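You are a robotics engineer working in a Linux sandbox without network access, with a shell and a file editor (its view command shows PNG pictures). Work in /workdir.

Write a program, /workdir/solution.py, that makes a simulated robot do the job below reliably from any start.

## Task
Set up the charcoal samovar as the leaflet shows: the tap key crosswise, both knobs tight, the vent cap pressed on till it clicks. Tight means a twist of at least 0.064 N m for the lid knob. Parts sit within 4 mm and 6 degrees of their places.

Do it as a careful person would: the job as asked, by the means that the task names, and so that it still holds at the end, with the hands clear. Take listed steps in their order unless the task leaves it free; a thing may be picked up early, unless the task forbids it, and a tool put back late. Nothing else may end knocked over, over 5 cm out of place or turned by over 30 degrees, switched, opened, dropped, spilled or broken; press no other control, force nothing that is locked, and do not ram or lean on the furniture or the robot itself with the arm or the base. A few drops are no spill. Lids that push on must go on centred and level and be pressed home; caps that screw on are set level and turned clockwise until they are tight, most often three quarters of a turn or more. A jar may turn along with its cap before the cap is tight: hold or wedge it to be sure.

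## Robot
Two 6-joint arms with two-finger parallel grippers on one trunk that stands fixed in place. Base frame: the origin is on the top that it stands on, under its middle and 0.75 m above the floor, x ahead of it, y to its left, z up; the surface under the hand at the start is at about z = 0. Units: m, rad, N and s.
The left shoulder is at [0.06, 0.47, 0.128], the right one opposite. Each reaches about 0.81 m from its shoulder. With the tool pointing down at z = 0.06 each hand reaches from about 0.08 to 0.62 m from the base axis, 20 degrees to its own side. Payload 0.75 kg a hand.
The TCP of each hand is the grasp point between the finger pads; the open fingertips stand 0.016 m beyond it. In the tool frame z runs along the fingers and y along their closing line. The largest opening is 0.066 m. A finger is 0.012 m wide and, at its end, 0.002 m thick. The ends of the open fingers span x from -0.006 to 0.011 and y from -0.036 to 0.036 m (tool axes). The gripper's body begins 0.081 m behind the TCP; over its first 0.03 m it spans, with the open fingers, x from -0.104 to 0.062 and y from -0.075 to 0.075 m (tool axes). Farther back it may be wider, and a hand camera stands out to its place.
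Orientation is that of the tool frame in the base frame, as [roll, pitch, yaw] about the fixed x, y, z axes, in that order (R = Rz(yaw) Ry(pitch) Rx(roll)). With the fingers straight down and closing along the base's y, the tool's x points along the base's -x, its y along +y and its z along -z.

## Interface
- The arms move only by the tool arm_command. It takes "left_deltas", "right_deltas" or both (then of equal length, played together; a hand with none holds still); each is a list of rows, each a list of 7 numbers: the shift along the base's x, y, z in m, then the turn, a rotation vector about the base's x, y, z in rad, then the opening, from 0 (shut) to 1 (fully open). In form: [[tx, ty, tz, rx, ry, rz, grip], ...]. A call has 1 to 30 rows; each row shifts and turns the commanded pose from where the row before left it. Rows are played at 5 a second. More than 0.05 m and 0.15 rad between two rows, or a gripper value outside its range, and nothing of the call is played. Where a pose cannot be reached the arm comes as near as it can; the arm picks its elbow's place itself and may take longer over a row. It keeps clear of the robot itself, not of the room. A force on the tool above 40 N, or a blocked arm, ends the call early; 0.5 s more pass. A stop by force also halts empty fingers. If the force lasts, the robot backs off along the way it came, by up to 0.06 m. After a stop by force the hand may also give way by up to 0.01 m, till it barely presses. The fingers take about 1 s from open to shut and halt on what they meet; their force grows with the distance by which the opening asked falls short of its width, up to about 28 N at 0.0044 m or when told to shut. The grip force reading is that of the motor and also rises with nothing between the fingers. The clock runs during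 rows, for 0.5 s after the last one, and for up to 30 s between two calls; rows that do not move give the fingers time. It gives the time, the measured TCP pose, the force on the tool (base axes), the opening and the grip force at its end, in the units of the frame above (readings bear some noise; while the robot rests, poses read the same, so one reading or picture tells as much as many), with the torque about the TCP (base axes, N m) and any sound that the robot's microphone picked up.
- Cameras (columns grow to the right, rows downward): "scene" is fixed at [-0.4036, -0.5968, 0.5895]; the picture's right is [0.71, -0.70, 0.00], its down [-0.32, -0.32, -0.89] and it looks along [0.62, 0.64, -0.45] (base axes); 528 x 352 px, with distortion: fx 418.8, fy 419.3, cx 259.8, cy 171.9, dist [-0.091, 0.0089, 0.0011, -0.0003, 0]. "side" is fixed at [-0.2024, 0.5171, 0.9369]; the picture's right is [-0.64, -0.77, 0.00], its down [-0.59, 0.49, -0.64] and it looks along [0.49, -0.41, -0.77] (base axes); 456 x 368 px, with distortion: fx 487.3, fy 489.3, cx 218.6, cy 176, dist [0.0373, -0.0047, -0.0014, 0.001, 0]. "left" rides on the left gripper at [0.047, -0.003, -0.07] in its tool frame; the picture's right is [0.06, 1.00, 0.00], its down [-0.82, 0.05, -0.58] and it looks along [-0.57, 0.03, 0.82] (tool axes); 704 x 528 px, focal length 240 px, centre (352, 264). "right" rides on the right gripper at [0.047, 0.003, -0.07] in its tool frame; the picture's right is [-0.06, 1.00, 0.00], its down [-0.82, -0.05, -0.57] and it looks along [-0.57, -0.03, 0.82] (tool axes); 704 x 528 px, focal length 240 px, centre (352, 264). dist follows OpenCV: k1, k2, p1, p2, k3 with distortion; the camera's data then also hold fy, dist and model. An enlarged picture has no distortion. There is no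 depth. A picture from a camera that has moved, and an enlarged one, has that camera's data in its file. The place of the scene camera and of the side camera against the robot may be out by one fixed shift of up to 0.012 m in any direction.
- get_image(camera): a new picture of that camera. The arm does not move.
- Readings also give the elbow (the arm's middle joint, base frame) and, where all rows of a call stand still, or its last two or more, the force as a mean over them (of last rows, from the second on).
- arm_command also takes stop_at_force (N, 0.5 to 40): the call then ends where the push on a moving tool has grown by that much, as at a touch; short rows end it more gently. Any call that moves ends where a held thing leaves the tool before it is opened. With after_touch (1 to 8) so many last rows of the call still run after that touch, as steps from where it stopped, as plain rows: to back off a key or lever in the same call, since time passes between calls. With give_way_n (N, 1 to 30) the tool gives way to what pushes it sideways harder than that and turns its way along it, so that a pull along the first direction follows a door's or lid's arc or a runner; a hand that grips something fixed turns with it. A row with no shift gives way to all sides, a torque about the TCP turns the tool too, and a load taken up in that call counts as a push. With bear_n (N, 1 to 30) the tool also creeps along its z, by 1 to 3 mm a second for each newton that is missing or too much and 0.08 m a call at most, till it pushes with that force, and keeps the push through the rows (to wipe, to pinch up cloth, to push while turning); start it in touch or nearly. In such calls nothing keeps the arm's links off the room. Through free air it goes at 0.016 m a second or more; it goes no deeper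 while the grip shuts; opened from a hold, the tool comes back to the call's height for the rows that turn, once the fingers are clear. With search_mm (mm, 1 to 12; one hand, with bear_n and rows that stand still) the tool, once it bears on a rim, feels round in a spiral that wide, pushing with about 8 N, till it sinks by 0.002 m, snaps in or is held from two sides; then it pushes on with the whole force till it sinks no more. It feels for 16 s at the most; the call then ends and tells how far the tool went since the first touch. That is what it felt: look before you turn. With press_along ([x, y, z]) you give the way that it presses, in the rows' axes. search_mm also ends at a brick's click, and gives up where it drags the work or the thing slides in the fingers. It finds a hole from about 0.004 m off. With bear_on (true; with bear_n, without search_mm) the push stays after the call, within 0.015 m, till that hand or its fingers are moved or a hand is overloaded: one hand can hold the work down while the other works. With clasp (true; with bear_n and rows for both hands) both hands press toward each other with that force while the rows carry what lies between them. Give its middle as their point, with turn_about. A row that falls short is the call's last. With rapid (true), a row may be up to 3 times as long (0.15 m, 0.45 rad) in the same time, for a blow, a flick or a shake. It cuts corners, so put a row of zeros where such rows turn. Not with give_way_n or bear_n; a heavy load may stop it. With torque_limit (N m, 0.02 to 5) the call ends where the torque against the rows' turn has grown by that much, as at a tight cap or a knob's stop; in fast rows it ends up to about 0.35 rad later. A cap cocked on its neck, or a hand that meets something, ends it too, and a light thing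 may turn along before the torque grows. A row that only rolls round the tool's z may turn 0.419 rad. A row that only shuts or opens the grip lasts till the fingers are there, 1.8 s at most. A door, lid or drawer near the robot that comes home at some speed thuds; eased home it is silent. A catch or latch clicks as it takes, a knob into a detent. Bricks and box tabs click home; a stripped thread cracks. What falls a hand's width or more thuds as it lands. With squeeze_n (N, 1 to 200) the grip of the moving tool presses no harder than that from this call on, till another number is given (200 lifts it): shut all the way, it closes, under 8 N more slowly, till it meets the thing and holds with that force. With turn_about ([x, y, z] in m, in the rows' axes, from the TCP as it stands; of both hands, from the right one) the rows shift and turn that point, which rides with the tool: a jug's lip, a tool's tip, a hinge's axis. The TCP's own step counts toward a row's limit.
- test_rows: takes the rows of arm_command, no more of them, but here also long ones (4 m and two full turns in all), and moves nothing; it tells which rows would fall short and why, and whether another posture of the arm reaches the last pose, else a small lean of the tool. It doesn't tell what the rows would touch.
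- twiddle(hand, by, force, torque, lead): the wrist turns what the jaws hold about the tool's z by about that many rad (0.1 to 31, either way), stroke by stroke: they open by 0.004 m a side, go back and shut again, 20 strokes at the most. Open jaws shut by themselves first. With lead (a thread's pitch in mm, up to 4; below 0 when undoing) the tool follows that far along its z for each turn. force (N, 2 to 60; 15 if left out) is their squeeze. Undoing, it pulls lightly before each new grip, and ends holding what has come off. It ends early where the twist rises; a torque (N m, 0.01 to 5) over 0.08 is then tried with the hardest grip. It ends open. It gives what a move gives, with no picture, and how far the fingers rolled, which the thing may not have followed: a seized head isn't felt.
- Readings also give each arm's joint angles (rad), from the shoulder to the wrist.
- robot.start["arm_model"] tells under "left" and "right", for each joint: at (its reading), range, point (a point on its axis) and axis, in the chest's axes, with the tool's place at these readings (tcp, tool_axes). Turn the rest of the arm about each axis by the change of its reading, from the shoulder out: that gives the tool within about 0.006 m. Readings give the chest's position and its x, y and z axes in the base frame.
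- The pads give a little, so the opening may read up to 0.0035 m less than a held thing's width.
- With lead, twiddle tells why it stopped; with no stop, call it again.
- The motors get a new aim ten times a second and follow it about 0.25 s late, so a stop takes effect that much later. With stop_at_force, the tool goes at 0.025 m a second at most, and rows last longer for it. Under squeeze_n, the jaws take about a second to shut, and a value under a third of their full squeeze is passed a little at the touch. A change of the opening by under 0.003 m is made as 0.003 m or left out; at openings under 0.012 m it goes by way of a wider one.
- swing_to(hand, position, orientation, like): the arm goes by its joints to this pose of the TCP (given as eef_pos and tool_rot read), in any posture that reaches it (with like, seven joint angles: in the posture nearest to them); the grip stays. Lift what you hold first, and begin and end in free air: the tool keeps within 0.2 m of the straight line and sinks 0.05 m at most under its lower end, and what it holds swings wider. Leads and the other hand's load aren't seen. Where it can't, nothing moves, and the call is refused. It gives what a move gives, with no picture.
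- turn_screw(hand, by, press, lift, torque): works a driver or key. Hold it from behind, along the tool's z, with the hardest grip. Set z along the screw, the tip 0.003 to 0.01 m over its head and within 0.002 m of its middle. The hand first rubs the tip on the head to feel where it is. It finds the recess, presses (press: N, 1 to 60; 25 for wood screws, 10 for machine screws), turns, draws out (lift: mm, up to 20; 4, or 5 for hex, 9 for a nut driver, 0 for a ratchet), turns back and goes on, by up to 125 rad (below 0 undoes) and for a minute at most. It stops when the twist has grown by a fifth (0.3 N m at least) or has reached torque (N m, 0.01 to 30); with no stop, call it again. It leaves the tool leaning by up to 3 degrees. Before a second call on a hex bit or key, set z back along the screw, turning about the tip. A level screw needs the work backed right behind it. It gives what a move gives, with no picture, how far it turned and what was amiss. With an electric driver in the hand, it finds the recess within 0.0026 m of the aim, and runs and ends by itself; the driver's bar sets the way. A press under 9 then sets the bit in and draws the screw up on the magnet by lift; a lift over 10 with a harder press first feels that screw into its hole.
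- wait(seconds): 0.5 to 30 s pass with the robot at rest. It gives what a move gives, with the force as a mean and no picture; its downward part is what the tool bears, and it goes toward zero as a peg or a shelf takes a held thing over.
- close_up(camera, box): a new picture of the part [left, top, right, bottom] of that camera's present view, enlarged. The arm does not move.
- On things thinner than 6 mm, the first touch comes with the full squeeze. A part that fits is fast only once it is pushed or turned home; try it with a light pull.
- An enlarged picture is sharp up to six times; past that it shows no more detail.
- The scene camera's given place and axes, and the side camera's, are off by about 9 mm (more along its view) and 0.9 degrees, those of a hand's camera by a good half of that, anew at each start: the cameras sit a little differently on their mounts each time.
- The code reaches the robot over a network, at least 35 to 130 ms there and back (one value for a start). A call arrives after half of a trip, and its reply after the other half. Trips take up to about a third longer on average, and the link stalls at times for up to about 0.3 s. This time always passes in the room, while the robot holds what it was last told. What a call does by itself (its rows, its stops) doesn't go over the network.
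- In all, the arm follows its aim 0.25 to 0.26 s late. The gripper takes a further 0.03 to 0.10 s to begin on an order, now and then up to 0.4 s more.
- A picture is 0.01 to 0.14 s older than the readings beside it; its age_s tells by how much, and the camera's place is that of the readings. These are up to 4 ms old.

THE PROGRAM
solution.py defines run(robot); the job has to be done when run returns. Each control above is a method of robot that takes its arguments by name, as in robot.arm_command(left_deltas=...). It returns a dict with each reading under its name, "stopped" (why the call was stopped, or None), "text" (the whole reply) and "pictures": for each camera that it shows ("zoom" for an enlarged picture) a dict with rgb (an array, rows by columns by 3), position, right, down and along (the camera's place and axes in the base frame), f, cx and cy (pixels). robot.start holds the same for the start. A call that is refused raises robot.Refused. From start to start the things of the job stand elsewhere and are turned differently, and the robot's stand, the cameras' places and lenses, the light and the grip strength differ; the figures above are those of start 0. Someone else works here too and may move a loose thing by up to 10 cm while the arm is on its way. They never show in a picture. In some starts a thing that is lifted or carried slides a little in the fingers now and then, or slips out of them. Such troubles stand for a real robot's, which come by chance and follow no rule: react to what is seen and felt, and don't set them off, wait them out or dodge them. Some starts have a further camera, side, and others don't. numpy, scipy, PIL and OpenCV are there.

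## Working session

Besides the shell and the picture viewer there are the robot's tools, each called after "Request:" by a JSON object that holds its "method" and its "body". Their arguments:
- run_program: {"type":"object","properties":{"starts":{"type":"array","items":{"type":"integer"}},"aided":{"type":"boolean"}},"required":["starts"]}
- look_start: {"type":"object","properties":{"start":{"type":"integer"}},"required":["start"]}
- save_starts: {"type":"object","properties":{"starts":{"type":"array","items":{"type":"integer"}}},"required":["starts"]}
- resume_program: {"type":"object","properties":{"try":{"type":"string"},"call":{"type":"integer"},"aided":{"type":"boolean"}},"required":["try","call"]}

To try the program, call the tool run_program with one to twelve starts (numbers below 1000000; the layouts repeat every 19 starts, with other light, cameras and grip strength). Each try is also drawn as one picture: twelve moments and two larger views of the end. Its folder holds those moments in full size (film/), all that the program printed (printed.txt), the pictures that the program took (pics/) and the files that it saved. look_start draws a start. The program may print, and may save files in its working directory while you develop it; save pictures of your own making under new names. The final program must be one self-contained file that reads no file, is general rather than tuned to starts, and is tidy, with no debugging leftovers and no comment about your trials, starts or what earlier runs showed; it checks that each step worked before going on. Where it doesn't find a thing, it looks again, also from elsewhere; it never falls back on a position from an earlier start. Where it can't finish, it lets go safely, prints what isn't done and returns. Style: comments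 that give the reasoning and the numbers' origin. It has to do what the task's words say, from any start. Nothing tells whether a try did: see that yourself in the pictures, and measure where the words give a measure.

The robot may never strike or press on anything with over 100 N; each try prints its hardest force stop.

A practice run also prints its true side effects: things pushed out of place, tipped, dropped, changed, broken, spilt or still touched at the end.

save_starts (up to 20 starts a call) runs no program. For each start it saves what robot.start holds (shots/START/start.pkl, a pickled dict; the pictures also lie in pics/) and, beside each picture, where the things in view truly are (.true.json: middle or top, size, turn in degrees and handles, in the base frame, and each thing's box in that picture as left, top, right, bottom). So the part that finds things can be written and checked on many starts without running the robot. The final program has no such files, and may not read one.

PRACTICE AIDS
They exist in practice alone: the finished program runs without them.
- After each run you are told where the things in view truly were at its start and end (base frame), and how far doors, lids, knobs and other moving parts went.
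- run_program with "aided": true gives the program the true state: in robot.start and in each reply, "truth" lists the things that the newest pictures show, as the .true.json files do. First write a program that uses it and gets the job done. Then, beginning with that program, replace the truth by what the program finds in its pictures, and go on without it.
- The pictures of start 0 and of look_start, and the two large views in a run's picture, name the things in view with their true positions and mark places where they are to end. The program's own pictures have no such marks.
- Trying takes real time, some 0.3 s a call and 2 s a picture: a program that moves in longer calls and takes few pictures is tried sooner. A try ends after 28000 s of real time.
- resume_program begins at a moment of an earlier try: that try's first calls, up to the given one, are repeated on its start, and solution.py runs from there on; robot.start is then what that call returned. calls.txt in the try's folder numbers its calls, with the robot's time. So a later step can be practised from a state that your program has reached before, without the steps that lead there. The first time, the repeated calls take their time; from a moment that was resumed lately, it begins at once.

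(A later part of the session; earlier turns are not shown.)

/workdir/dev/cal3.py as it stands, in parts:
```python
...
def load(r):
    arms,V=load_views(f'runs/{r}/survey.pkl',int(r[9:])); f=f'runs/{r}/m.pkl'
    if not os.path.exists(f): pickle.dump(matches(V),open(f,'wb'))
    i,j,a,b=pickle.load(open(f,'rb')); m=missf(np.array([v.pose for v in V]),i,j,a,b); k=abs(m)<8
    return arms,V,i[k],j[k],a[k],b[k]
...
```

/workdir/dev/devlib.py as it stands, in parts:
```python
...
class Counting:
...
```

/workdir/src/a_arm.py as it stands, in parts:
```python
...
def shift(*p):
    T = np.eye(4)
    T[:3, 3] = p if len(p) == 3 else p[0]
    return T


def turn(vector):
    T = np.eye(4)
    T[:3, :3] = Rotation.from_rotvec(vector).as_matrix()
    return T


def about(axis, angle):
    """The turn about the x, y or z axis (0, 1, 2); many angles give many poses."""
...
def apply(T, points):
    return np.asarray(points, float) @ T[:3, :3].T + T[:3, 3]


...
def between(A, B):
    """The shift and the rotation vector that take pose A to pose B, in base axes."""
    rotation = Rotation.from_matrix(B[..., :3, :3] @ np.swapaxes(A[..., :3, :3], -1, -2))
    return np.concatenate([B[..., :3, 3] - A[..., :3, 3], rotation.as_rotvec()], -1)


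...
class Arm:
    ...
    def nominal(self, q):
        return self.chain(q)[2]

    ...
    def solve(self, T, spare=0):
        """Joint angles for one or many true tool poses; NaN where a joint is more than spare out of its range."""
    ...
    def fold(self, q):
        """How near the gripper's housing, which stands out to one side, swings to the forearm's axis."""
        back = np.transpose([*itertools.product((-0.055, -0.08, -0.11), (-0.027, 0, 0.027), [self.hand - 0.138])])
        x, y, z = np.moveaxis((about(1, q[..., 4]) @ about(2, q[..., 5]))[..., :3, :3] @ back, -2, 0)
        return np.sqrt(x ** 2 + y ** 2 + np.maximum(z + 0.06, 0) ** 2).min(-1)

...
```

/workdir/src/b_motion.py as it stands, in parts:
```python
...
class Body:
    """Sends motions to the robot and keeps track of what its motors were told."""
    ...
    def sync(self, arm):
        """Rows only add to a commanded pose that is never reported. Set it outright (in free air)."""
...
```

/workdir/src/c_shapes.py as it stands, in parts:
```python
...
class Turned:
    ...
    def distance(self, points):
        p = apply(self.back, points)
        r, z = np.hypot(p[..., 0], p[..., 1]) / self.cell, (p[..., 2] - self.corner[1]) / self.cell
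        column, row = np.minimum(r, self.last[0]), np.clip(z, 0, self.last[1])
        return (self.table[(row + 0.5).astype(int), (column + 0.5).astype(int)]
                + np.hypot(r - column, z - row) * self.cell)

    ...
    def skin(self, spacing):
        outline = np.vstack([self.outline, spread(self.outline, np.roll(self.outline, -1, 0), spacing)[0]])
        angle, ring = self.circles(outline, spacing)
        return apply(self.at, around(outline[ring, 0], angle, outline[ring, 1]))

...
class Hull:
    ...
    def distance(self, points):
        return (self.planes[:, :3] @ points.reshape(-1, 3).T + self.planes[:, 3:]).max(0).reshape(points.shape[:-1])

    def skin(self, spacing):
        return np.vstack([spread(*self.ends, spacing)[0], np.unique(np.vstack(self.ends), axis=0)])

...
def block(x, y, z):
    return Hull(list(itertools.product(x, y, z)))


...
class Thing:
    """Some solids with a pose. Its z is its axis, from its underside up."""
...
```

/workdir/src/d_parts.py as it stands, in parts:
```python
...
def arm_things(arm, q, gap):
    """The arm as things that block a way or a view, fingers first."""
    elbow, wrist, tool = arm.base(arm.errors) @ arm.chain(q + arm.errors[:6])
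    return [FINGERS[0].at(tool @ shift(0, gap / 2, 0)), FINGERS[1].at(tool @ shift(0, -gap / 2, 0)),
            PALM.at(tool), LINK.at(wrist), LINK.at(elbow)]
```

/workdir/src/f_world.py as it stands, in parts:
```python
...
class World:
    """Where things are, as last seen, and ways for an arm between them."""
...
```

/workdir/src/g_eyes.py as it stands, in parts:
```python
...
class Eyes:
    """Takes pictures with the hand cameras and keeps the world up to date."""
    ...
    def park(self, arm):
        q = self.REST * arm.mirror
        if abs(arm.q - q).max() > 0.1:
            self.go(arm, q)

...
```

```bash
cd /workdir; for s in 41 42 46 31 24 33 35; do echo == $s; grep -aE "Mishap|swivel|#|False" runs/045_start$s/printed.txt | cut -c1-170; done; ls runs/045_start53/pics | tail -30; sed -n '815,905p' runs/045_start53/calls.txt | grep -v arm_command | tr '\n' ';'
```

```text
== 41
swivel right 1.98 lean 15.0 [35.5 21.5]
  stroke 1125 1.71 0.0 False [ 0.1  0.9 -1.5] [ 1.2 -0.8 -1.6] 0.21 23.2
  stroke 1131 1.7 0.03 False [-0.5  0.5 -0.9] [ 0.4 -1.3 -0.9] 0.33 23.4
  stroke 1137 1.7 0.07 False [ 0.  -0.2  0.7] [-0.2 -1.7  0.5] 0.39 23.2
  stroke 1146 1.71 0.03 False [ 0.1 -1.   0. ] [-0.2 -2.4 -0.3] 0.37 23.4
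  stroke 1156 1.7 0.01 False [-0.4 -1.7 -0.8] [-0.2 -2.3 -1.1] 0.31 23.2
  stroke 1162 1.7 0.08 False [ 0.2 -0.6 -1.8] [-0.  -2.1 -1.9] 0.4 23.2
  stroke 1171 1.7 0.1 False [-0.1 -0.4 -1.4] [ 0.3 -2.  -1.6] 0.43 23.4
  stroke 1177 1.7 0.01 False [ 0.9 -0.9 -1.2] [ 1.1 -2.2 -1.5] 0.55 23.2
  stroke 1183 1.7 0.06 False [ 0.5 -0.1 -0.7] [ 2.3 -1.8 -0.8] 0.95 23.2
  stroke 1193 1.7 0.06 False [ 0.1  0.6 -0.6] [ 3.2  0.5 -1.2] 0.11 23.2
  stroke 1202 1.7 0.05 False [-0.  -0.2  0.4] [ 2.2 -0.5 -0.3] 0.77 23.2
  stroke 1210 1.7 0.05 False [0.2 1.  0.3] [ 1.9 -0.9 -0.1] 1.04 23.2
  stroke 1218 1.7 0.01 False [ 0.5 -0.6  0.8] [-0.9 -2.3  0.7] 0.28 23.2
  stroke 1227 1.7 0.0 False [-0.5 -1.4 -1.6] [-1.8 -3.1 -2. ] 0.32 23.2
  stroke 1419 1.9 0.07 False [-1.1 -0.4 -1.5] [-1.9  0.2 -2.4] 0.93 23.4
  stroke 1429 1.9 -0.02 False [-1.6  0.   1.4] [-1.6  0.2  0.8] 0.07 23.2
  stroke 1435 1.89 0.03 False [-0.9 -0.1  1.7] [-2.3  0.2  1.2] 0.13 23.2
  stroke 1450 1.89 0.06 False [-0.7 -0.2 -1.4] [-2.4 -0.2 -1.9] 0.54 23.2
  stroke 1458 1.9 0.04 False [-1.1 -0.1  1.7] [-1.7  0.1  1. ] 0.77 23.2
  stroke 1466 1.9 0.03 False [ 0.8 -0.9 -0.2] [-3.  -0.7 -0.7] 0.93 23.2
  stroke 1475 1.9 0.09 False [-0.9  0.7 -0.8] [-1.   0.8 -1.5] 0.71 23.2
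  stroke 1485 1.89 0.06 False [ 1.  -0.6  0.6] [-2.7 -0.5 -0. ] 1.1 23.2
  stroke 1491 1.9 0.03 False [ 0.5 -0.6  1.4] [-1.6 -0.4  0.7] 0.83 23.2
  stroke 1497 1.9 0.04 False [-0.2 -0.2  1.5] [0.1 0.1 0.8] 0.8 23.2
  stroke 1503 1.9 0.05 False [ 0.2 -0.8  0.8] [-0.5 -0.5  0.2] 0.84 23.2
  stroke 1509 1.9 0.11 False [-0.6 -0.7  1. ] [-0.2 -0.5  0.6] 0.96 23.2
  stroke 1515 1.9 0.05 False [-0.4 -0.9  1.7] [ 0.5 -0.8  1. ] 0.87 23.2
   # 1711 arm_command heard: snap
== 42
Mishap: the ring lid isn't in the hand as it should be
Mishap: the right arm was stopped: it fell short
  stroke 780 1.69 0.03 False [-0.7 -0.  -1.3] [-2.4 -0.6 -1. ] 0.21 23.6
  stroke 791 1.7 0.05 False [-1.5 -0.2  1.1] [-2.7 -0.1  0.8] 0.34 23.6
  stroke 802 1.69 0.08 False [ 0.1 -1.3 -1.2] [-3.5 -1.3 -1.5] 0.27 23.4
  stroke 812 1.69 0.06 False [ 0.2 -0.4 -0.7] [-1.6 -0.2 -1.4] 0.61 23.4
  stroke 818 1.69 0.06 False [ 0.3  0.4 -0.9] [-0.5  0.1 -1.2] 0.32 23.6
  stroke 824 1.69 0.05 False [-0.2  0.1 -1.6] [-0.6  0.3 -2. ] 0.43 23.6
  stroke 832 1.69 0.06 False [ 0.4  0.2 -0.5] [-0.3  0.6 -0.8] 0.42 23.6
  stroke 840 1.69 0.06 False [-1.  -0.3 -0.5] [-1.8 -0.3 -1.2] 1.12 23.6
  stroke 852 1.69 0.07 False [0.  0.3 0.1] [-1.4 -0.2 -0.3] 0.83 23.4
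  stroke 870 1.69 0.05 False [0.3 0.8 0.1] [-0.2  0.6 -0.4] 0.49 23.6
  stroke 879 1.69 0.07 False [ 0.  -1.1 -1.1] [-0.2 -1.  -0.1] 0.32 23.6
  stroke 887 1.69 0.0 False [ 0.9  0.2 -1.1] [-0.2 -0.6 -1.2] 0.36 23.6
  stroke 893 1.69 0.0 False [-1.1 -0.5  2. ] [-0.1 -0.4  0.9] 0.5 23.2
  stroke 903 1.69 0.0 False [ 1.  -1.4  1.5] [-0.7 -1.1  1. ] 0.24 23.2
  stroke 1111 1.7 0.02 False [ 0.1 -0.5 -1.8] [-1.5  0.9 -2.7] 5.18 23.6
  stroke 1119 1.7 -0.01 False [ 1.7 -0.  -0.7] [ 0.3  0.4 -2.5] 5.4 23.6
  stroke 1125 1.7 0.07 False [ 1.4 -0.1 -1.4] [-0.6  0.3 -3.3] 5.09 23.6
  stroke 1132 1.71 0.09 False [ 1.2  0.  -0.6] [-0.4  0.4 -2.5] 5.06 23.6
  stroke 1138 1.7 0.08 False [ 0.8  0.2 -0.4] [-1.   0.3 -2.1] 5.02 23.6
  stroke 1153 1.7 0.05 False [0.9 0.6 7.6] [-0.8  0.9  5.6] 5.21 23.2
  stroke 1163 1.71 0.06 False [ 0.3 -0.3 -0.6] [-3.5  1.7 -1.3] 4.41 23.6
  stroke 1170 1.71 0.05 False [0.  0.2 1.5] [-1.7  0.7 -0.7] 4.85 23.6
  stroke 1176 1.7 0.01 False [ 0.8 -0.7 -0.3] [-3.2  0.1 -2.2] 4.46 23.6
  stroke 1183 1.71 0.11 False [ 1.7 -1.5 -1.2] [-3.6 -1.2 -3.3] 4.42 23.6
  stroke 1199 1.7 -0.01 False [-0.   1.3  9.9] [-2.1  0.7  0.3] 3.96 23.6
  stroke 1212 1.71 0.05 False [ 0.5  0.9 -0.3] [-1.4  2.4 -1.5] 4.69 23.6
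  stroke 1220 1.71 0.1 False [ 1.6  0.6 -0.4] [ 0.9  1.1 -2.4] 5.14 23.6
  stroke 1226 1.71 0.04 False [ 1.5  0.4 -0.8] [ 0.   0.8 -2.7] 4.86 23.6
   # 1417 arm_command heard: snap
== 46
  stroke 575 1.7 0.06 False [ 0.4 -0.6 -0.6] [ 0.1 -1.5 -0.9] 0.66 23.2
  stroke 582 1.69 0.04 False [-1.2 -1.1  1. ] [-1.5 -1.8  0.4] 0.61 23.2
  stroke 592 1.69 0.06 False [-0.1  0.5 -1.6] [ 0.9  0.4 -2.1] 0.75 23.2
  stroke 602 1.69 0.04 False [-1.1  0.8  0.8] [0.6 0.5 0.1] 0.42 23.2
  stroke 610 1.69 0.03 False [-0.4  0.6  0.7] [ 0.6  0.7 -0.1] 0.53 23.2
  stroke 618 1.69 0.04 False [1.2 1.1 0.1] [ 1.9  0.3 -0.4] 0.48 23.2
  stroke 625 1.69 -0.02 False [-0.4  1.2 -0.4] [ 2.3 -0.1 -0.9] 0.69 23.2
  stroke 635 1.69 0.03 False [ 0.4 -0.2 -1. ] [ 1.1 -1.7 -1.5] 0.4 23.2
  stroke 642 1.69 0.03 False [-0.3 -0.8  1.4] [ 0.7 -1.6  0.9] 0.51 23.2
  stroke 652 1.69 0.01 False [-0.7 -0.5 -0.9] [ 1.3 -1.4 -1.4] 0.97 23.2
  stroke 660 1.69 0.02 False [ 0.2  0.1 -1.2] [ 2.   0.3 -2. ] 0.39 23.2
  stroke 669 1.69 0.03 False [-0.   0.4  0.5] [2.2 0.1 0.1] 0.31 23.2
  stroke 675 1.69 0.03 False [0.2 0.2 0.8] [ 2.1  0.2 -0.1] 0.55 23.2
  stroke 681 1.69 0.07 False [0.1 0.5 0.4] [ 2.6  0.2 -0.1] 0.63 23.2
  stroke 867 1.7 0.06 False [ 0.5 -1.1  1.3] [-1.7 -0.8  1.3] 0.58 23.2
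  stroke 874 1.7 0.04 False [ 0.3 -1.   2.1] [-1.2 -0.8  1.8] 0.56 23.2
  stroke 885 1.7 0.1 False [-0.6  1.1  2.7] [0.2 1.3 2.3] 0.78 23.2
  stroke 898 1.7 0.08 False [ 0.5 -1.1  0.6] [-3.8 -1.2  0.1] 1.38 23.2
  stroke 909 1.7 -0.03 False [ 1.1 -1.  -0. ] [-1.7 -1.3 -1.7] 1.44 23.2
  stroke 918 1.7 0.02 False [ 0.7 -0.6  4.2] [-2.1 -1.1  1.7] 1.25 23.2
  stroke 926 1.7 0.05 False [ 0.3 -0.2  4.5] [-0.2  0.2  3.6] 1.16 23.0
  stroke 933 1.7 -0.02 False [ 1.7 -2.   3.1] [-2.7 -1.9  2.6] 0.86 23.0
  stroke 945 1.7 0.04 False [0.1 0.8 1.8] [-1.3  2.2  3.1] 0.6 23.2
  stroke 953 1.7 0.1 False [ 0.1 -0.1 -0.2] [-3.9  0.2 -0.5] 0.54 23.2
  stroke 963 1.7 0.01 False [ 0.1  0.9 -1.1] [-1.4  0.7 -1.2] 0.12 23.2
  stroke 970 1.7 0.01 False [-0.3  0.5 -0.4] [-1.4  0.9 -0.6] 0.17 23.2
  stroke 978 1.7 0.07 False [ 0.3  0.7 -2. ] [-1.7  1.  -2.4] 0.53 23.2
  stroke 984 1.7 0.07 False [ 0.5  1.5 -1.1] [-1.1  1.7 -2.4] 0.67 23.2
   # 1164 arm_command heard: snap
== 31
swivel left 1.87 lean 0.0 [21.5 21.5]
  stroke 560 1.69 0.04 False [ 0.3 -0.3  0.5] [ 1.9 -1.1 -2. ] 4.94 23.5
  stroke 567 1.7 0.05 False [ 0.  -1.5  4.2] [ 0.1 -2.6  1.6] 4.74 23.5
  stroke 580 1.7 0.07 False [-0.4 -0.1  2.1] [ 1.6 -1.9  0.5] 5.08 23.5
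  stroke 589 1.7 0.05 False [-0.3  0.6 -2.2] [ 1.7 -1.4 -3. ] 4.72 23.5
  stroke 595 1.69 0.0 False [-0.8  0.1  0.5] [ 1.9 -2.3 -0.8] 4.8 23.5
  stroke 602 1.69 0.1 False [ 1.6 -0.9  1.5] [ 3.2 -3.4  0.1] 4.91 23.5
  stroke 618 1.7 0.09 False [-0.2  1.3  1.4] [ 4.2 -1.3 -0.7] 5.6 23.5
  stroke 631 1.69 0.01 False [-0.3  0.4 -1.9] [ 3.7 -1.6 -4. ] 4.96 23.5
  stroke 647 1.69 0.03 False [ 0.6 -1.3  2.1] [ 3.8 -1.  -1. ] 5.1 23.5
  stroke 656 1.7 -0.01 False [ 1.6 -0.2  0.4] [ 3.2 -2.2 -0.7] 4.48 23.5
  stroke 665 1.69 0.01 False [-0.1  0.1  0.7] [ 2.6 -2.  -0.2] 4.77 23.5
  stroke 674 1.69 0.04 False [0.1 0.3 1.7] [ 0.9 -1.9  2.2] 4.66 23.3
  stroke 680 1.69 0.11 False [-0.6 -0.2  2.5] [-0.2 -1.9  2.7] 4.59 23.3
  stroke 690 1.69 0.03 False [-1.  -0.7 -0.3] [-2.6 -2.  -0.8] 4.15 23.5
  stroke 700 1.69 0.02 False [ 0.5 -1.   1.5] [-0.7 -3.5  0.5] 4.74 23.3
  stroke 889 1.61 0.08 False [-0.  -0.2  2.5] [-0.1  0.4  2.1] 0.44 23.3
  stroke 904 1.61 0.08 False [1.7 0.2 2.3] [-0.5 -0.3 -0.5] 0.07 23.5
  stroke 913 1.61 0.08 False [0.3 1.2 0.4] [ 2.3  1.5 -1. ] 0.34 23.5
  stroke 923 1.61 0.09 False [0.7 0.3 0.4] [ 0.3  0.4 -1.2] 0.08 23.3
  stroke 930 1.61 0.1 False [ 1.2 -0.2  1.6] [-0.8  0.   0.8] 0.13 23.5
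  stroke 937 1.61 0.05 False [0.6 0.5 0.8] [0.2 0.5 0.6] 0.07 23.5
  stroke 943 1.61 0.05 False [1.  0.1 1.2] [-0.2  0.2  0.2] 0.14 23.5
  stroke 949 1.6 0.11 False [0.4 0.6 0.6] [0.7 0.6 0.1] 0.17 23.5
  stroke 957 1.61 0.13 False [ 0.2 -0.   0.3] [ 0.4  0.  -0.5] 0.32 23.5
  stroke 963 1.6 0.01 False [-0.   0.3  0.4] [ 0.5  0.  -1.1] 0.25 23.5
  stroke 969 1.61 0.06 False [-0.2 -0.4  0.1] [-0.2 -0.3 -1.1] 0.2 23.5
  stroke 975 1.6 0.1 False [-0.3 -0.4  0.6] [-0.8 -0.2 -0.5] 0.2 23.5
  stroke 981 1.61 0.06 False [-0.1 -0.8  1. ] [-1.  -0.7 -0.2] 0.18 23.5
  stroke 987 1.6 0.04 False [-0.3 -0.6  0.7] [-0.6 -0.7 -0.6] 0.31 23.5
  stroke 993 1.6 0.06 False [-0.2 -0.4 -0.7] [-1.2 -0.7 -2.6] 0.3 23.5
   # 1182 arm_command heard: snap
   # 1452 arm_command stopped in row 6 (right hand): the held thing left the tool; the commanded pose is now the measured one
Mishap: the right arm was stopped: stopped in row 6 (right hand): the held thing left the tool; the commanded pose is now the measured one
== 24
  stroke 534 1.5 0.01 False [-0.7 -0.6  0.9] [-0.5 -1.4  0.8] 0.16 23.2
  stroke 540 1.5 0.05 False [-0.7 -1.4  2.6] [-0.8 -2.3  2.2] 0.32 23.2
  stroke 548 1.5 0.02 False [-1.  -1.7  2. ] [-0.5 -2.4  0.3] 0.64 23.2
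  stroke 558 1.5 -0.01 False [-0.6  0.8  0.2] [2.6 0.3 0.1] 0.62 23.2
  stroke 569 1.5 0.07 False [-0.1 -1.   1.2] [-1.2 -2.5  1.1] 0.22 23.2
  stroke 581 1.5 0.03 False [-0.2  0.1  0.4] [ 0.1 -1.   0.2] 0.61 23.2
  stroke 587 1.5 0.01 False [ 0.3 -0.1 -1.3] [ 0.6 -1.  -1.9] 0.49 23.2
  stroke 593 1.5 0.02 False [0.3 0.3 0.7] [ 0.7 -1.9  0.7] 0.42 23.2
  stroke 604 1.5 0.06 False [-0.2 -1.6 -0.3] [ 1.2 -1.4 -0.8] 0.29 23.2
  stroke 614 1.5 0.05 False [ 0.6 -0.2 -0.8] [ 0.9 -1.5 -1. ] 0.71 23.2
  stroke 620 1.5 0.05 False [-0.3 -0.4  1.6] [ 1.1 -0.6  1.1] 0.53 23.2
  stroke 626 1.5 0.04 False [ 0.  -0.1 -0.7] [ 1.3 -0.2 -0.9] 0.6 23.2
  stroke 636 1.49 0.03 False [1.8 0.4 2.5] [ 1.6 -0.2  1. ] 0.53 23.2
  stroke 645 1.49 0.01 False [0.  1.9 0.4] [3.6 1.2 0.3] 0.58 23.2
  stroke 652 1.5 0.03 False [ 0.5 -0.  -0.8] [ 2.  -0.5 -1.2] 0.31 23.2
  stroke 663 1.5 0.06 False [1.  1.  2.1] [3.3 0.6 2.1] 0.62 23.2
  stroke 908 1.7 0.04 False [0.2 1.2 2.2] [0.  3.7 0.6] 6.12 23.6
  stroke 919 1.7 0.06 False [ 1.1  0.3 -1.3] [-1.1  0.9 -3.8] 5.76 23.6
  stroke 925 1.69 0.11 False [0.7 0.9 1. ] [-0.   1.3 -1.2] 6.11 23.6
  stroke 931 1.7 0.04 False [0.6 1.2 1.6] [-0.2  1.3 -0.7] 6.33 23.6
  stroke 937 1.7 0.09 False [1.1 0.9 1.4] [-0.4  1.1 -1. ] 6.17 23.6
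  stroke 948 1.69 0.11 False [0.4 1.1 4. ] [-1.   0.9  1.2] 5.85 23.6
  stroke 955 1.69 0.06 False [2.1 0.  0.7] [-1.6 -0.  -1.5] 5.37 23.6
  stroke 969 1.7 0.07 False [1.7 0.5 1.1] [-2.5  2.7  2.2] 5.7 23.2
  stroke 976 1.7 0.12 False [1.5 0.6 1.8] [-2.1  0.8 -1.4] 5.68 23.6
  stroke 983 1.7 0.09 False [1.  0.4 0. ] [-1.6  0.8 -2. ] 5.81 23.6
  stroke 989 1.7 0.07 False [1.5 0.1 0.3] [-1.9  0.1 -1.6] 5.84 23.6
  stroke 998 1.7 0.08 False [0.3 0.8 0.2] [-2.1  0.7 -2.1] 5.13 23.6
  stroke 1004 1.7 0.07 False [0.3 0.7 0.8] [-1.3  1.1 -1.3] 5.64 23.6
  stroke 1013 1.7 0.07 False [ 0.2  0.3 -1.7] [-2.8  0.2 -4.1] 5.28 23.6
Mishap: the second knob has stopped short of the lid
swivel right 3.65 lean 15.0 [66. 66.]
   # 1357 arm_command heard: snap
swivel left 3.92 lean 90.0 [35.5 21.5]
== 33
  stroke 727 1.1 0.06 False [ 0.3 -0.1  0.5] [-1.2 -0.  -0.9] 6.15 23.7
  stroke 743 1.09 0.03 False [ 1.4 -0.7  1. ] [-1.9  0.1 -0.3] 5.24 23.7
  stroke 749 1.1 0.0 False [ 0.5 -0.3  1.1] [-1.3  0.4 -0.4] 5.03 23.4
  stroke 762 1.1 0.03 False [-0.3  0.   1.8] [-3.1  2.3  0.9] 5.6 23.7
  stroke 776 1.1 0.01 False [ 0.7 -1.1 -1.9] [-3.4  0.8 -3. ] 5.65 23.7
  stroke 782 1.09 -0.02 False [-0.2 -0.5  2.1] [-2.7  1.4  0.9] 5.94 23.7
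  stroke 788 1.09 0.01 False [-0.4 -0.5 -0.3] [-2.   1.4 -1.3] 5.7 23.7
  stroke 794 1.09 0.02 False [-1.3  0.5  5.4] [-3.4  1.5  0.8] 5.94 23.7
  stroke 801 1.09 -0.02 False [-0.   0.6  1.8] [-1.9  2.  -0.1] 6.26 23.9
  stroke 808 1.1 0.01 False [ 0.5  0.5 -3.1] [-1.3  2.1 -4.3] 5.55 23.4
  stroke 818 1.09 0.04 False [0.7 0.5 0.9] [-0.6  0.9 -0.7] 6.19 23.9
  stroke 825 1.09 0.02 False [ 0.9 -0.4 -0.1] [-1.3 -0.1 -1.8] 5.79 23.7
  stroke 835 1.1 0.05 False [-0.  -0.5  3.1] [-4.2  1.7  4.8] 5.94 23.4
  stroke 843 1.09 0.0 False [-0.5  1.7  0.7] [-2.1  4.2  1.2] 6.1 23.4
  stroke 857 1.09 0.02 False [-0.   0.  -0.8] [-2.9  0.2 -2.3] 5.75 23.7
  stroke 870 1.1 -0.01 False [ 0.8 -0.3  1. ] [-2.5  0.1 -0.3] 5.31 23.7
  stroke 881 1.09 0.01 False [ 0.2 -0.   0.1] [-3.3  0.8 -0.9] 5.86 23.7
  stroke 889 1.09 0.01 False [-0.3  0.3  0.5] [-4.3  1.9  0.6] 5.86 23.7
  stroke 902 1.09 0.05 False [-1.3  0.7  1.1] [-5.7  3.1  2.9] 5.77 23.4
  stroke 914 1.1 -0.02 False [-1.   1.4 -0.3] [-3.1  2.9 -1.4] 5.77 23.7
  stroke 922 1.09 0.01 False [-0.2  1.3  0.4] [-3.3  1.6 -3.4] 6.15 23.7
  stroke 934 1.09 0.02 False [-0.5 -0.3 -0.4] [-4.1 -0.3 -2. ] 5.55 23.7
swivel left 4.27 lean 5.0 [63.8 63.8]
  stroke 1146 1.8 0.07 False [0.2 0.8 0.6] [-0.6  0.9  0.3] 0.36 23.4
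  stroke 1155 1.8 0.08 False [-1.1  1.  -1.4] [-1.4  1.2 -1.9] 0.74 23.4
  stroke 1165 1.8 0.05 False [ 0.8 -0.3 -1.1] [-2.4 -0.3 -1.8] 0.82 23.4
  stroke 1174 1.8 0.08 False [-0.4  0.6 -0.7] [-0.7  0.7 -1.2] 0.89 23.4
  stroke 1180 1.8 -0.01 False [-0.1  0.4 -0.7] [-0.8  0.4 -1.2] 0.91 23.4
  stroke 1186 1.8 0.04 False [-0.3  0.5 -0.5] [-0.4  0.7 -1.2] 0.75 23.4
  stroke 1192 1.8 0.03 False [ 0.4 -0.   0.7] [-1.3  0.1  0.2] 0.87 23.4
  stroke 1198 1.8 0.04 False [-0.6  0.8  0.4] [-0.4  0.8 -0.2] 0.82 23.4
  stroke 1212 1.8 0.03 False [-0.3 -1.4  0.1] [-2.6 -1.1 -0.4] 0.87 23.4
  stroke 1220 1.81 0.05 False [0.2 0.2 1.3] [-1.4  0.4  1. ] 0.73 23.4
  stroke 1226 1.81 0.06 False [-0.4  0.8  1. ] [-0.7  0.7  0.5] 0.71 23.4
  stroke 1232 1.8 0.05 False [0.7 0.9 0.3] [-0.4  0.9  0.1] 0.75 23.4
  stroke 1238 1.8 0.0 False [0.7 0.9 0.8] [-0.3  0.9  0.4] 0.63 23.4
   # 1417 arm_command heard: snap
== 35
  stroke 527 1.69 0.03 False [-0.4  0.5  1. ] [-0.5 -1.   0.5] 0.72 23.2
  stroke 533 1.69 0.02 False [-0.9 -0.7  1.7] [-1.4 -1.4  1. ] 0.63 23.2
  stroke 541 1.69 0.04 False [-1.2  0.2 -0.4] [ 0.3  0.1 -0.9] 0.35 23.2
  stroke 550 1.69 0.03 False [ 0.4 -0.3  2.5] [-0.2 -0.3  2. ] 1.14 23.2
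  stroke 558 1.69 0.04 False [-0.5 -0.2 -1.5] [-0.2 -0.3 -2. ] 1.01 23.2
  stroke 570 1.69 0.07 False [ 1.2 -0.5 -0.9] [-0.3 -0.6 -1.2] 1.05 23.2
  stroke 581 1.69 0.04 False [-0.9  0.1 -1.3] [-1.6 -1.3 -1.4] 0.37 23.2
  stroke 591 1.68 0.07 False [-0.  -1.7 -1.3] [-1.8 -2.4 -1.5] 0.28 23.2
  stroke 601 1.69 0.05 False [-0.8 -0.2  0.2] [ 2.1 -0.7 -0. ] 0.31 23.2
  stroke 607 1.69 0.04 False [-0.5  0.7 -0.2] [ 1.7  0.3 -0.5] 0.52 23.2
  stroke 613 1.69 0.02 False [-0.1  0.6 -0.6] [ 1.7  0.1 -1. ] 0.64 23.2
  stroke 621 1.69 -0.01 False [ 1.1 -0.3  0.7] [ 1.1 -0.3  0.2] 0.48 23.2
  stroke 631 1.69 0.03 False [ 0.9 -0.6  0.2] [ 0.7 -0.8 -0.2] 0.68 23.2
  stroke 640 1.69 0.0 False [ 0.6 -0.1  1.6] [ 1.7 -0.8  1.2] 0.6 23.0
second knob 16.0 [340.9 238.1  21.1] left False 9.29 lean 105.0 [24. 46.]
  stroke 1040 1.49 0.05 False [-0.4 -0.  -2. ] [-2.3  0.2 -2.3] 0.78 23.2
  stroke 1048 1.49 0.07 False [-1.6  0.2  0.9] [-2.4  0.6  0.5] 0.79 23.2
  stroke 1054 1.5 0.04 False [-1.4 -0.4 -1.4] [-3.4  0.4 -1.4] 0.99 23.5
  stroke 1060 1.5 0.02 False [-1.1  0.4 -0.6] [-2.5  0.9 -1.2] 0.95 23.2
  stroke 1067 1.5 0.04 False [-1.8  0.3 -0.1] [-2.9  0.7 -0.4] 0.27 23.2
  stroke 1079 1.49 0.06 False [-0.7 -0.7 -1.9] [-3.8  0.  -2.1] 0.1 23.2
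  stroke 1088 1.49 0.03 False [-1.6  0.5 -2. ] [-3.3  0.6 -2.2] 0.52 23.2
  stroke 1096 1.49 0.0 False [-1.6  0.6 -1.8] [-2.3  1.2 -2.4] 0.74 23.2
  stroke 1105 1.49 0.03 False [-2.2  0.9 -2. ] [-3.2  1.4 -2.7] 0.82 23.2
  stroke 1118 1.49 0.08 False [ 0.1 -1.7  1.6] [-4.9 -1.9  1. ] 0.65 23.2
  stroke 1126 1.5 0.06 False [-0.5 -0.6  2.8] [-3.2 -0.6  2.2] 0.98 23.0
  stroke 1132 1.5 0.01 False [ 0.2 -0.5 -0.4] [-2.5 -0.6 -0.8] 1.19 23.2
  stroke 1142 1.5 0.01 False [-0.5 -0.9  3.1] [-3.3 -0.9  2.7] 0.92 23.0
  stroke 1155 1.5 0.08 False [0.2 0.6 0.7] [-1.5  1.1  0.2] 0.4 23.2
  stroke 1162 1.49 0.04 False [-0.9  0.4  1. ] [-2.7  0.5  0.4] 0.29 23.2
  stroke 1173 1.5 0.05 False [-1.2 -0.2 -2.3] [-4.3 -0.3 -2.5] 0.51 23.2
   # 1356 arm_command heard: snap
863_zoom.json
863_zoom.png
866_zoom.json
866_zoom.png
881_zoom.json
881_zoom.png
902_zoom.json
902_zoom.png
905_zoom.json
905_zoom.png
908_zoom.json
908_zoom.png
912_zoom.json
912_zoom.png
915_zoom.json
915_zoom.png
918_zoom.json
918_zoom.png
921_left.json
921_left.png
926_right.json
926_right.png
929_zoom.json
929_zoom.png
932_zoom.json
932_zoom.png
935_zoom.json
935_zoom.png
951_zoom.json
951_zoom.png
815 1459.4 s test_rows;823 1469.5 s close_up;841 1495.5 s swing_to;842 1495.6 s test_rows;844 1500.1 s close_up;845 1501.7 s test_rows;847 1506.8 s close_up;848 1508.6 s test_rows;850 1514.6 s close_up;851 1517.7 s test_rows;853 1520.0 s close_up;854 1522.5 s test_rows;856 1529.2 s close_up;857 1531.7 s test_rows;859 1536.0 s close_up;860 1538.5 s test_rows;862 1542.0 s get_image;863 1542.1 s test_rows;865 1545.9 s test_rows;867 1549.6 s get_image;868 1550.1 s test_rows;870 1554.1 s close_up;871 1554.4 s test_rows;873 1559.1 s close_up;874 1559.6 s test_rows;876 1565.3 s close_up;878 1586.0 s test_rows;880 1592.7 s test_rows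;891 1606.3 s close_up;899 1616.6 s swing_to;900 1616.7 s test_rows;901 1616.9 s test_rows;902 1617.1 s test_rows;903 1617.3 s test_rows;904 1617.5 s test_rows;905 1617.6 s test_rows;
```

View /workdir/runs/045_start53/film.png

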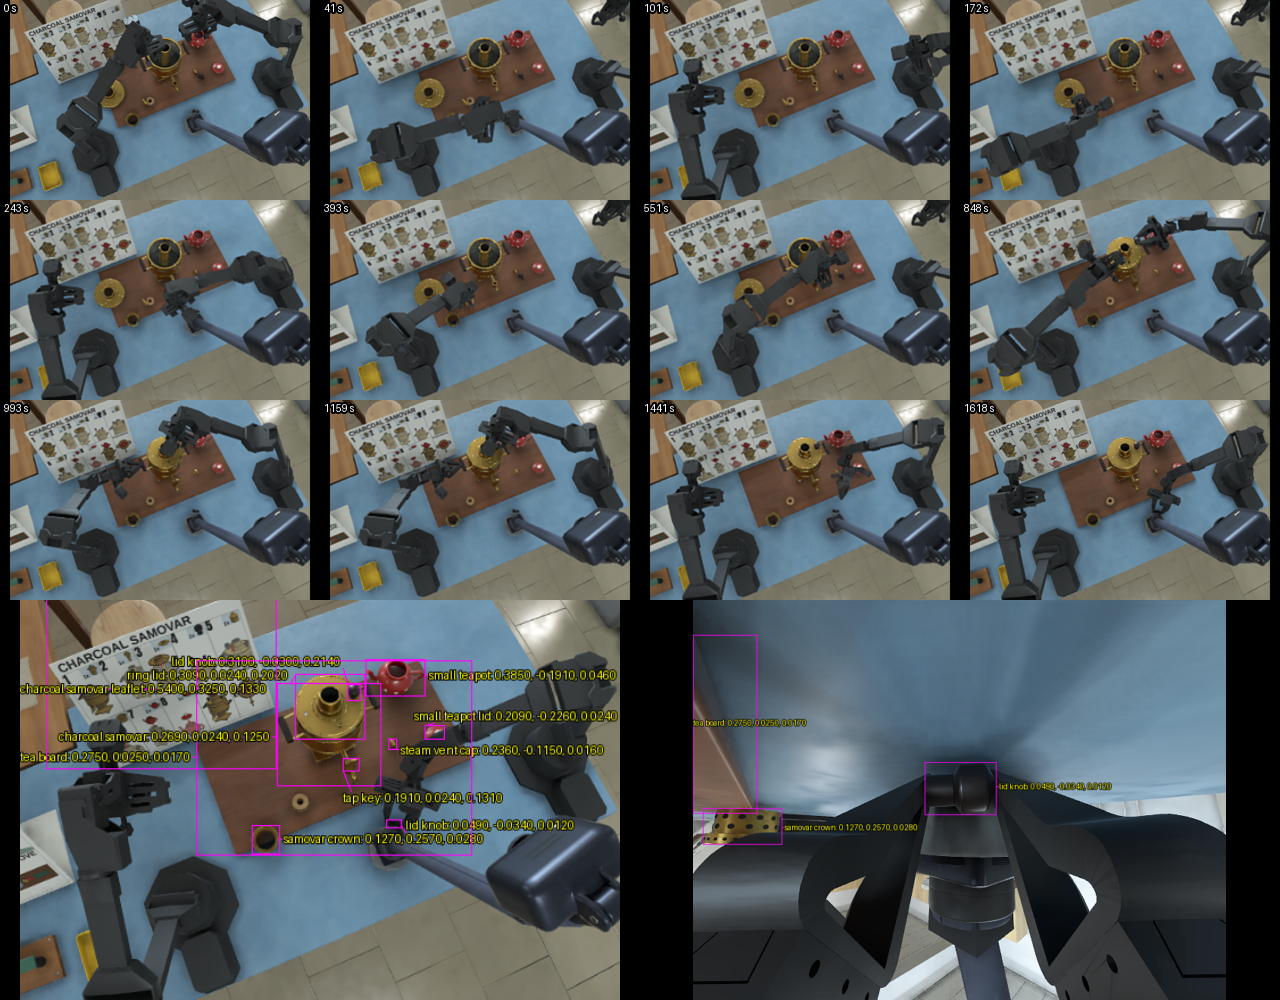

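```bash
cd /workdir; grep -a -B6 -A8 "stopped short" runs/045_start24/printed.txt | cut -c1-130; grep -a -B8 -A6 "isn't in the hand" runs/045_start42/printed.txt | cut -c1-130; cat > solution.py <<'EOF'
import sys; sys.path.insert(0,'/workdir/dev')
from devlib import *
def run(robot):
    b=Body(Counting(robot)); w=World(b.arms); e=Eyes(b,w); rng=np.random.default_rng(0); out=[]
    w.things={"unknown": Thing("unknown", [block((200, 800), (-250, 250), (0, 255))])}
    e.park(b.arms[0]); a=b.arms[1]
    T0=shift(.11,-.09,.16)@about(2,.8)@DOWN
    e.go(a,a.solve(T0)); b.sync(a)
    P0=a.nominal(a.aim); n=0
    while n<400:
        ang=rng.uniform(-1.6,.3); r=rng.uniform(.05,.11); z=rng.uniform(.01,.07)
        T=shift(r*np.cos(ang),r*np.sin(ang),z)@turn(np.r_[rng.normal(0,.4,2),0])@about(2,rng.uniform(-3.1,3.1))@DOWN
        q=a.solve(T); B=shift(.05*np.cos(ang),.05*np.sin(ang),.03)@T
        if not np.isfinite(q).all() or not np.isfinite(a.solve(B)).all() or abs(q-a.q)[5]>2.2 or a.fold(q)<.06: continue
        gap=rng.choice([.02,.04,.066]); th=arm_things(a,q,gap)
        d=[TRUNK.distance(apply(t.pose,t.skin(.003))).min() for t in th[:3]]
        if not -.005<min(d)<.04: continue
        rows=np.c_[between(np.array([P0,B]),np.array([B,T])),[gap/.066]*2]
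        try: t=robot.test_rows(right_deltas=rows.tolist())['text']
        except robot.Refused as x: t='refused '+str(x)
        out.append((T,gap,d,t)); n+=1
    pickle.dump(out,open('probe.pkl','wb')); print([o[3] for o in out[:5]])
EOF
```

```text
  stroke 1030 1.02 -0.13 True [0.1 1.2 0.7] [0.6 2.5 2.4] 5.9 23.2
  stroke 1045 0.08 0.0 True [-0.4 -0.5  4.2] [-0.7  0.1  5.3] 6.16 23.2
 base ring lid [-1.9  0.7  0.1 -3.5 -0.3 -8. ] 0.62
 locate second knob [-1.   4.2 -1.6 13.9 -8.9 -0. ] 0.66
 lid turned -0.38
check second knob [ 0.   3.3 -1.4] 0.7 0
Mishap: the second knob has stopped short of the lid
review [ 2.   1.2  1.   0.   0.  19.3] 0.38
 base ring lid [-0.   0.6 -0.5  5.9 -1.9  6. ] 0.84
 locate second knob [ -0.7  -2.9  -2.  -14.4   5.8  -0. ] 0.78
 lid turned 0.3
check second knob [ 0.  -0.1 -3.2] 0.26 0
 sight samovar [-0.3  2.4 -0.1 10.2 -0.1  3.3] 0.49
 at [-0.1 -0.5 -0.6  0.2  2.8 -1. ]
 gap 15.6
ring lid 55.8 [361.9 -21.9 187.1] left True 4.16 lean 25.0 [63.8 66. ]
 sight ring lid [ 0.2 -0.2  0.1 -2.  -1.1 -0.8] 0.63
 at [-0.   0.3  0.3  0.9 -5.6  0.5]
 gap 55.6
 base samovar [-0.6 -0.1 -0.5  0.  -0.  -5.2] 0.5
 locate ring lid [-1.3 -0.5 -2.2 -3.7  6.8 -9.6] 0.53
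 base samovar [ 0.2 -0.4  0.9  0.  -0.  -6.9] 0.53
 locate ring lid [  0.7   3.2   2.1   4.5 -17.1  23.8] 0.4
Mishap: the ring lid isn't in the hand as it should be
review [-0.5 -0.2  0.   0.  -0.   2.4] 0.4
 recount vent cap 0.4
 inspect ring lid [368.5 285.8  23.9] 0.26 0.71
ring lid 55.8 [361.  -22.5 187.6] left True 4.19 lean 30.0 [66. 66.]
 sight ring lid [-0.  -0.3  0.2 -7.   2.3  2.7] 0.66
 at [-1.   0.5 -0.2  5.5 -4.5  0.9]
```

Request:
{"method": "run_program", "body": {"starts": [0]}}

```text
start 0: the program ran to its end; ended at 36 s after 407 calls; force stops 0; side effects: none; picture: runs/046_start0/film.png
truly, at the start (base frame, m): tap key middle [0.225, 0.125, 0.039], turned -117.0 degrees; ring lid middle [0.335, 0.197, 0.023], turned -90.0 degrees; samovar crown middle [0.198, 0.25, 0.028], turned -17.0 degrees; small teapot middle [0.359, -0.255, 0.046], turned 51.0 degrees; small teapot lid middle [0.169, -0.298, 0.024], turned -36.0 degrees; lid knob middle [0.223, -0.223, 0.021], turned -19.0 degrees; lid knob middle [0.145, -0.211, 0.021], turned 110.0 degrees; steam vent cap middle [0.118, 0.107, 0.01], turned -134.0 degrees; charcoal samovar middle [0.269, -0.025, 0.125], turned -90.0 degrees; tea board middle [0.275, -0.025, 0.017], turned -90.0 degrees; charcoal samovar leaflet middle [0.539, 0.28, 0.133], turned -91.0 degrees
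truly, at the end (base frame, m): tap key middle [0.225, 0.125, 0.039], turned -117.0 degrees; ring lid middle [0.335, 0.197, 0.023], turned -90.0 degrees; samovar crown middle [0.198, 0.25, 0.028], turned -17.0 degrees; small teapot middle [0.359, -0.255, 0.046], turned 51.0 degrees; small teapot lid middle [0.169, -0.298, 0.024], turned -36.0 degrees; lid knob middle [0.223, -0.223, 0.021], turned -19.0 degrees; lid knob middle [0.145, -0.211, 0.021], turned 110.0 degrees; steam vent cap middle [0.118, 0.107, 0.01], turned -134.0 degrees; charcoal samovar middle [0.269, -0.025, 0.125], turned -90.0 degrees; tea board middle [0.275, -0.025, 0.017], turned -90.0 degrees; charcoal samovar leaflet middle [0.539, 0.28, 0.133], turned -91.0 degrees; scrap tray middle [0.035, 0.645, 0.014], turned -90.0 degrees
['every row is in reach', 'every row is in reach', 'every row is in reach', 'every row is in reach', 'every row is in reach']
```

```bash
cd /workdir; cat > /tmp/t19.py <<'EOF'
import sys; sys.path.insert(0,'/workdir/dev')
from devlib import *
import re
O=pickle.load(open('runs/046_start0/probe.pkl','rb'))
bad=np.array(['body' in o[3] for o in O]); D=np.array([o[2] for o in O])*1e3; f=D[:,:2].min(1); p=D[:,2]
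print(len(O),bad.sum(),sum('fall' in o[3] for o in O),sum('refused' in o[3] for o in O))
for lo in range(-6,40,3):
    m=(f>=lo)&(f<lo+3)&(p>35); print('finger',lo,m.sum(),bad[m].sum())
for lo in range(-6,40,6):
    m=(p>=lo)&(p<lo+6)&(f>20); print('palm',lo,m.sum(),bad[m].sum())
for o in [o for o in O if 'body' in o[3] and min(o[2])>.008][:20]: print(o[0][:3,3]*1e3,o[1],np.array(o[2])*1e3,o[3][28:120])
EOF
python3 /tmp/t19.py
```

```text
400 87 95 0
finger -6 3 2
finger -3 11 5
finger 0 4 0
finger 3 7 1
finger 6 9 1
finger 9 11 3
finger 12 11 2
finger 15 8 0
finger 18 13 0
finger 21 13 0
finger 24 11 0
finger 27 15 0
finger 30 8 0
finger 33 13 0
finger 36 7 0
finger 39 1 0
palm -6 8 3
palm 0 8 0
palm 6 8 0
palm 12 9 0
palm 18 8 0
palm 24 11 0
palm 30 13 0
palm 36 13 0
[ 88.71 -15.88  35.76] 0.02 [19.88 44.01 27.53]  row 2 (row 2: the arm would meet the robot's body; short by 0.003 m and 0.0 rad; no clear p
[ 77.44 -33.42  31.33] 0.02 [29.55 14.14 60.  ]  row 2 (row 2: the arm would meet the robot's body; short by 0.005 m and 0.0 rad; no clear p
[  0.47 -76.07  65.29] 0.02 [24.89 12.93 10.22]  row 1, 2 (row 1: the arm would meet the robot's body; short by 0.066 m and 0.89 rad; anothe
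[  8.9  -84.57  42.04] 0.04 [ 9.33 44.05 47.02]  row 2 (row 2: the arm would meet the robot's body; short by 0.003 m and 0.0 rad; no clear p
[ 71.48 -47.4   22.57] 0.02 [17.74 38.69 19.01]  row 2 (row 2: the arm would meet the robot's body; short by 0.01 m and 0.0 rad; no clear po
[89.2  -7.11 39.41] 0.04 [52.54 11.54 31.99]  row 2 (row 2: the arm would meet the robot's body; short by 0.004 m and 0.0 rad; no clear p
[ 13.12 -78.18  62.61] 0.02 [11.18 29.96 55.39]  row 2 (row 2: the arm would meet the robot's body; short by 0.005 m and 0.0 rad; no clear p
[79.62 13.01 30.42] 0.02 [12.3  31.96 30.  ]  row 2 (row 2: the arm would meet the robot's body; short by 0.014 m and 0.0 rad; no clear p
[ 61.88 -57.33  13.23] 0.02 [29.41 14.28 58.09]  row 2 (row 2: the arm would meet the robot's body; short by 0.006 m and 0.0 rad; no clear p
[ 16.61 -79.7   25.9 ] 0.02 [11.6  31.28 25.03]  row 2 (row 2: the arm would meet the robot's body; short by 0.015 m and 0.0 rad; no clear p
[ 63.88 -49.19  12.9 ] 0.02 [24.35 10.18 59.32]  row 2 (row 2: the arm would meet the robot's body; short by 0.011 m and 0.0 rad; no clear p
```

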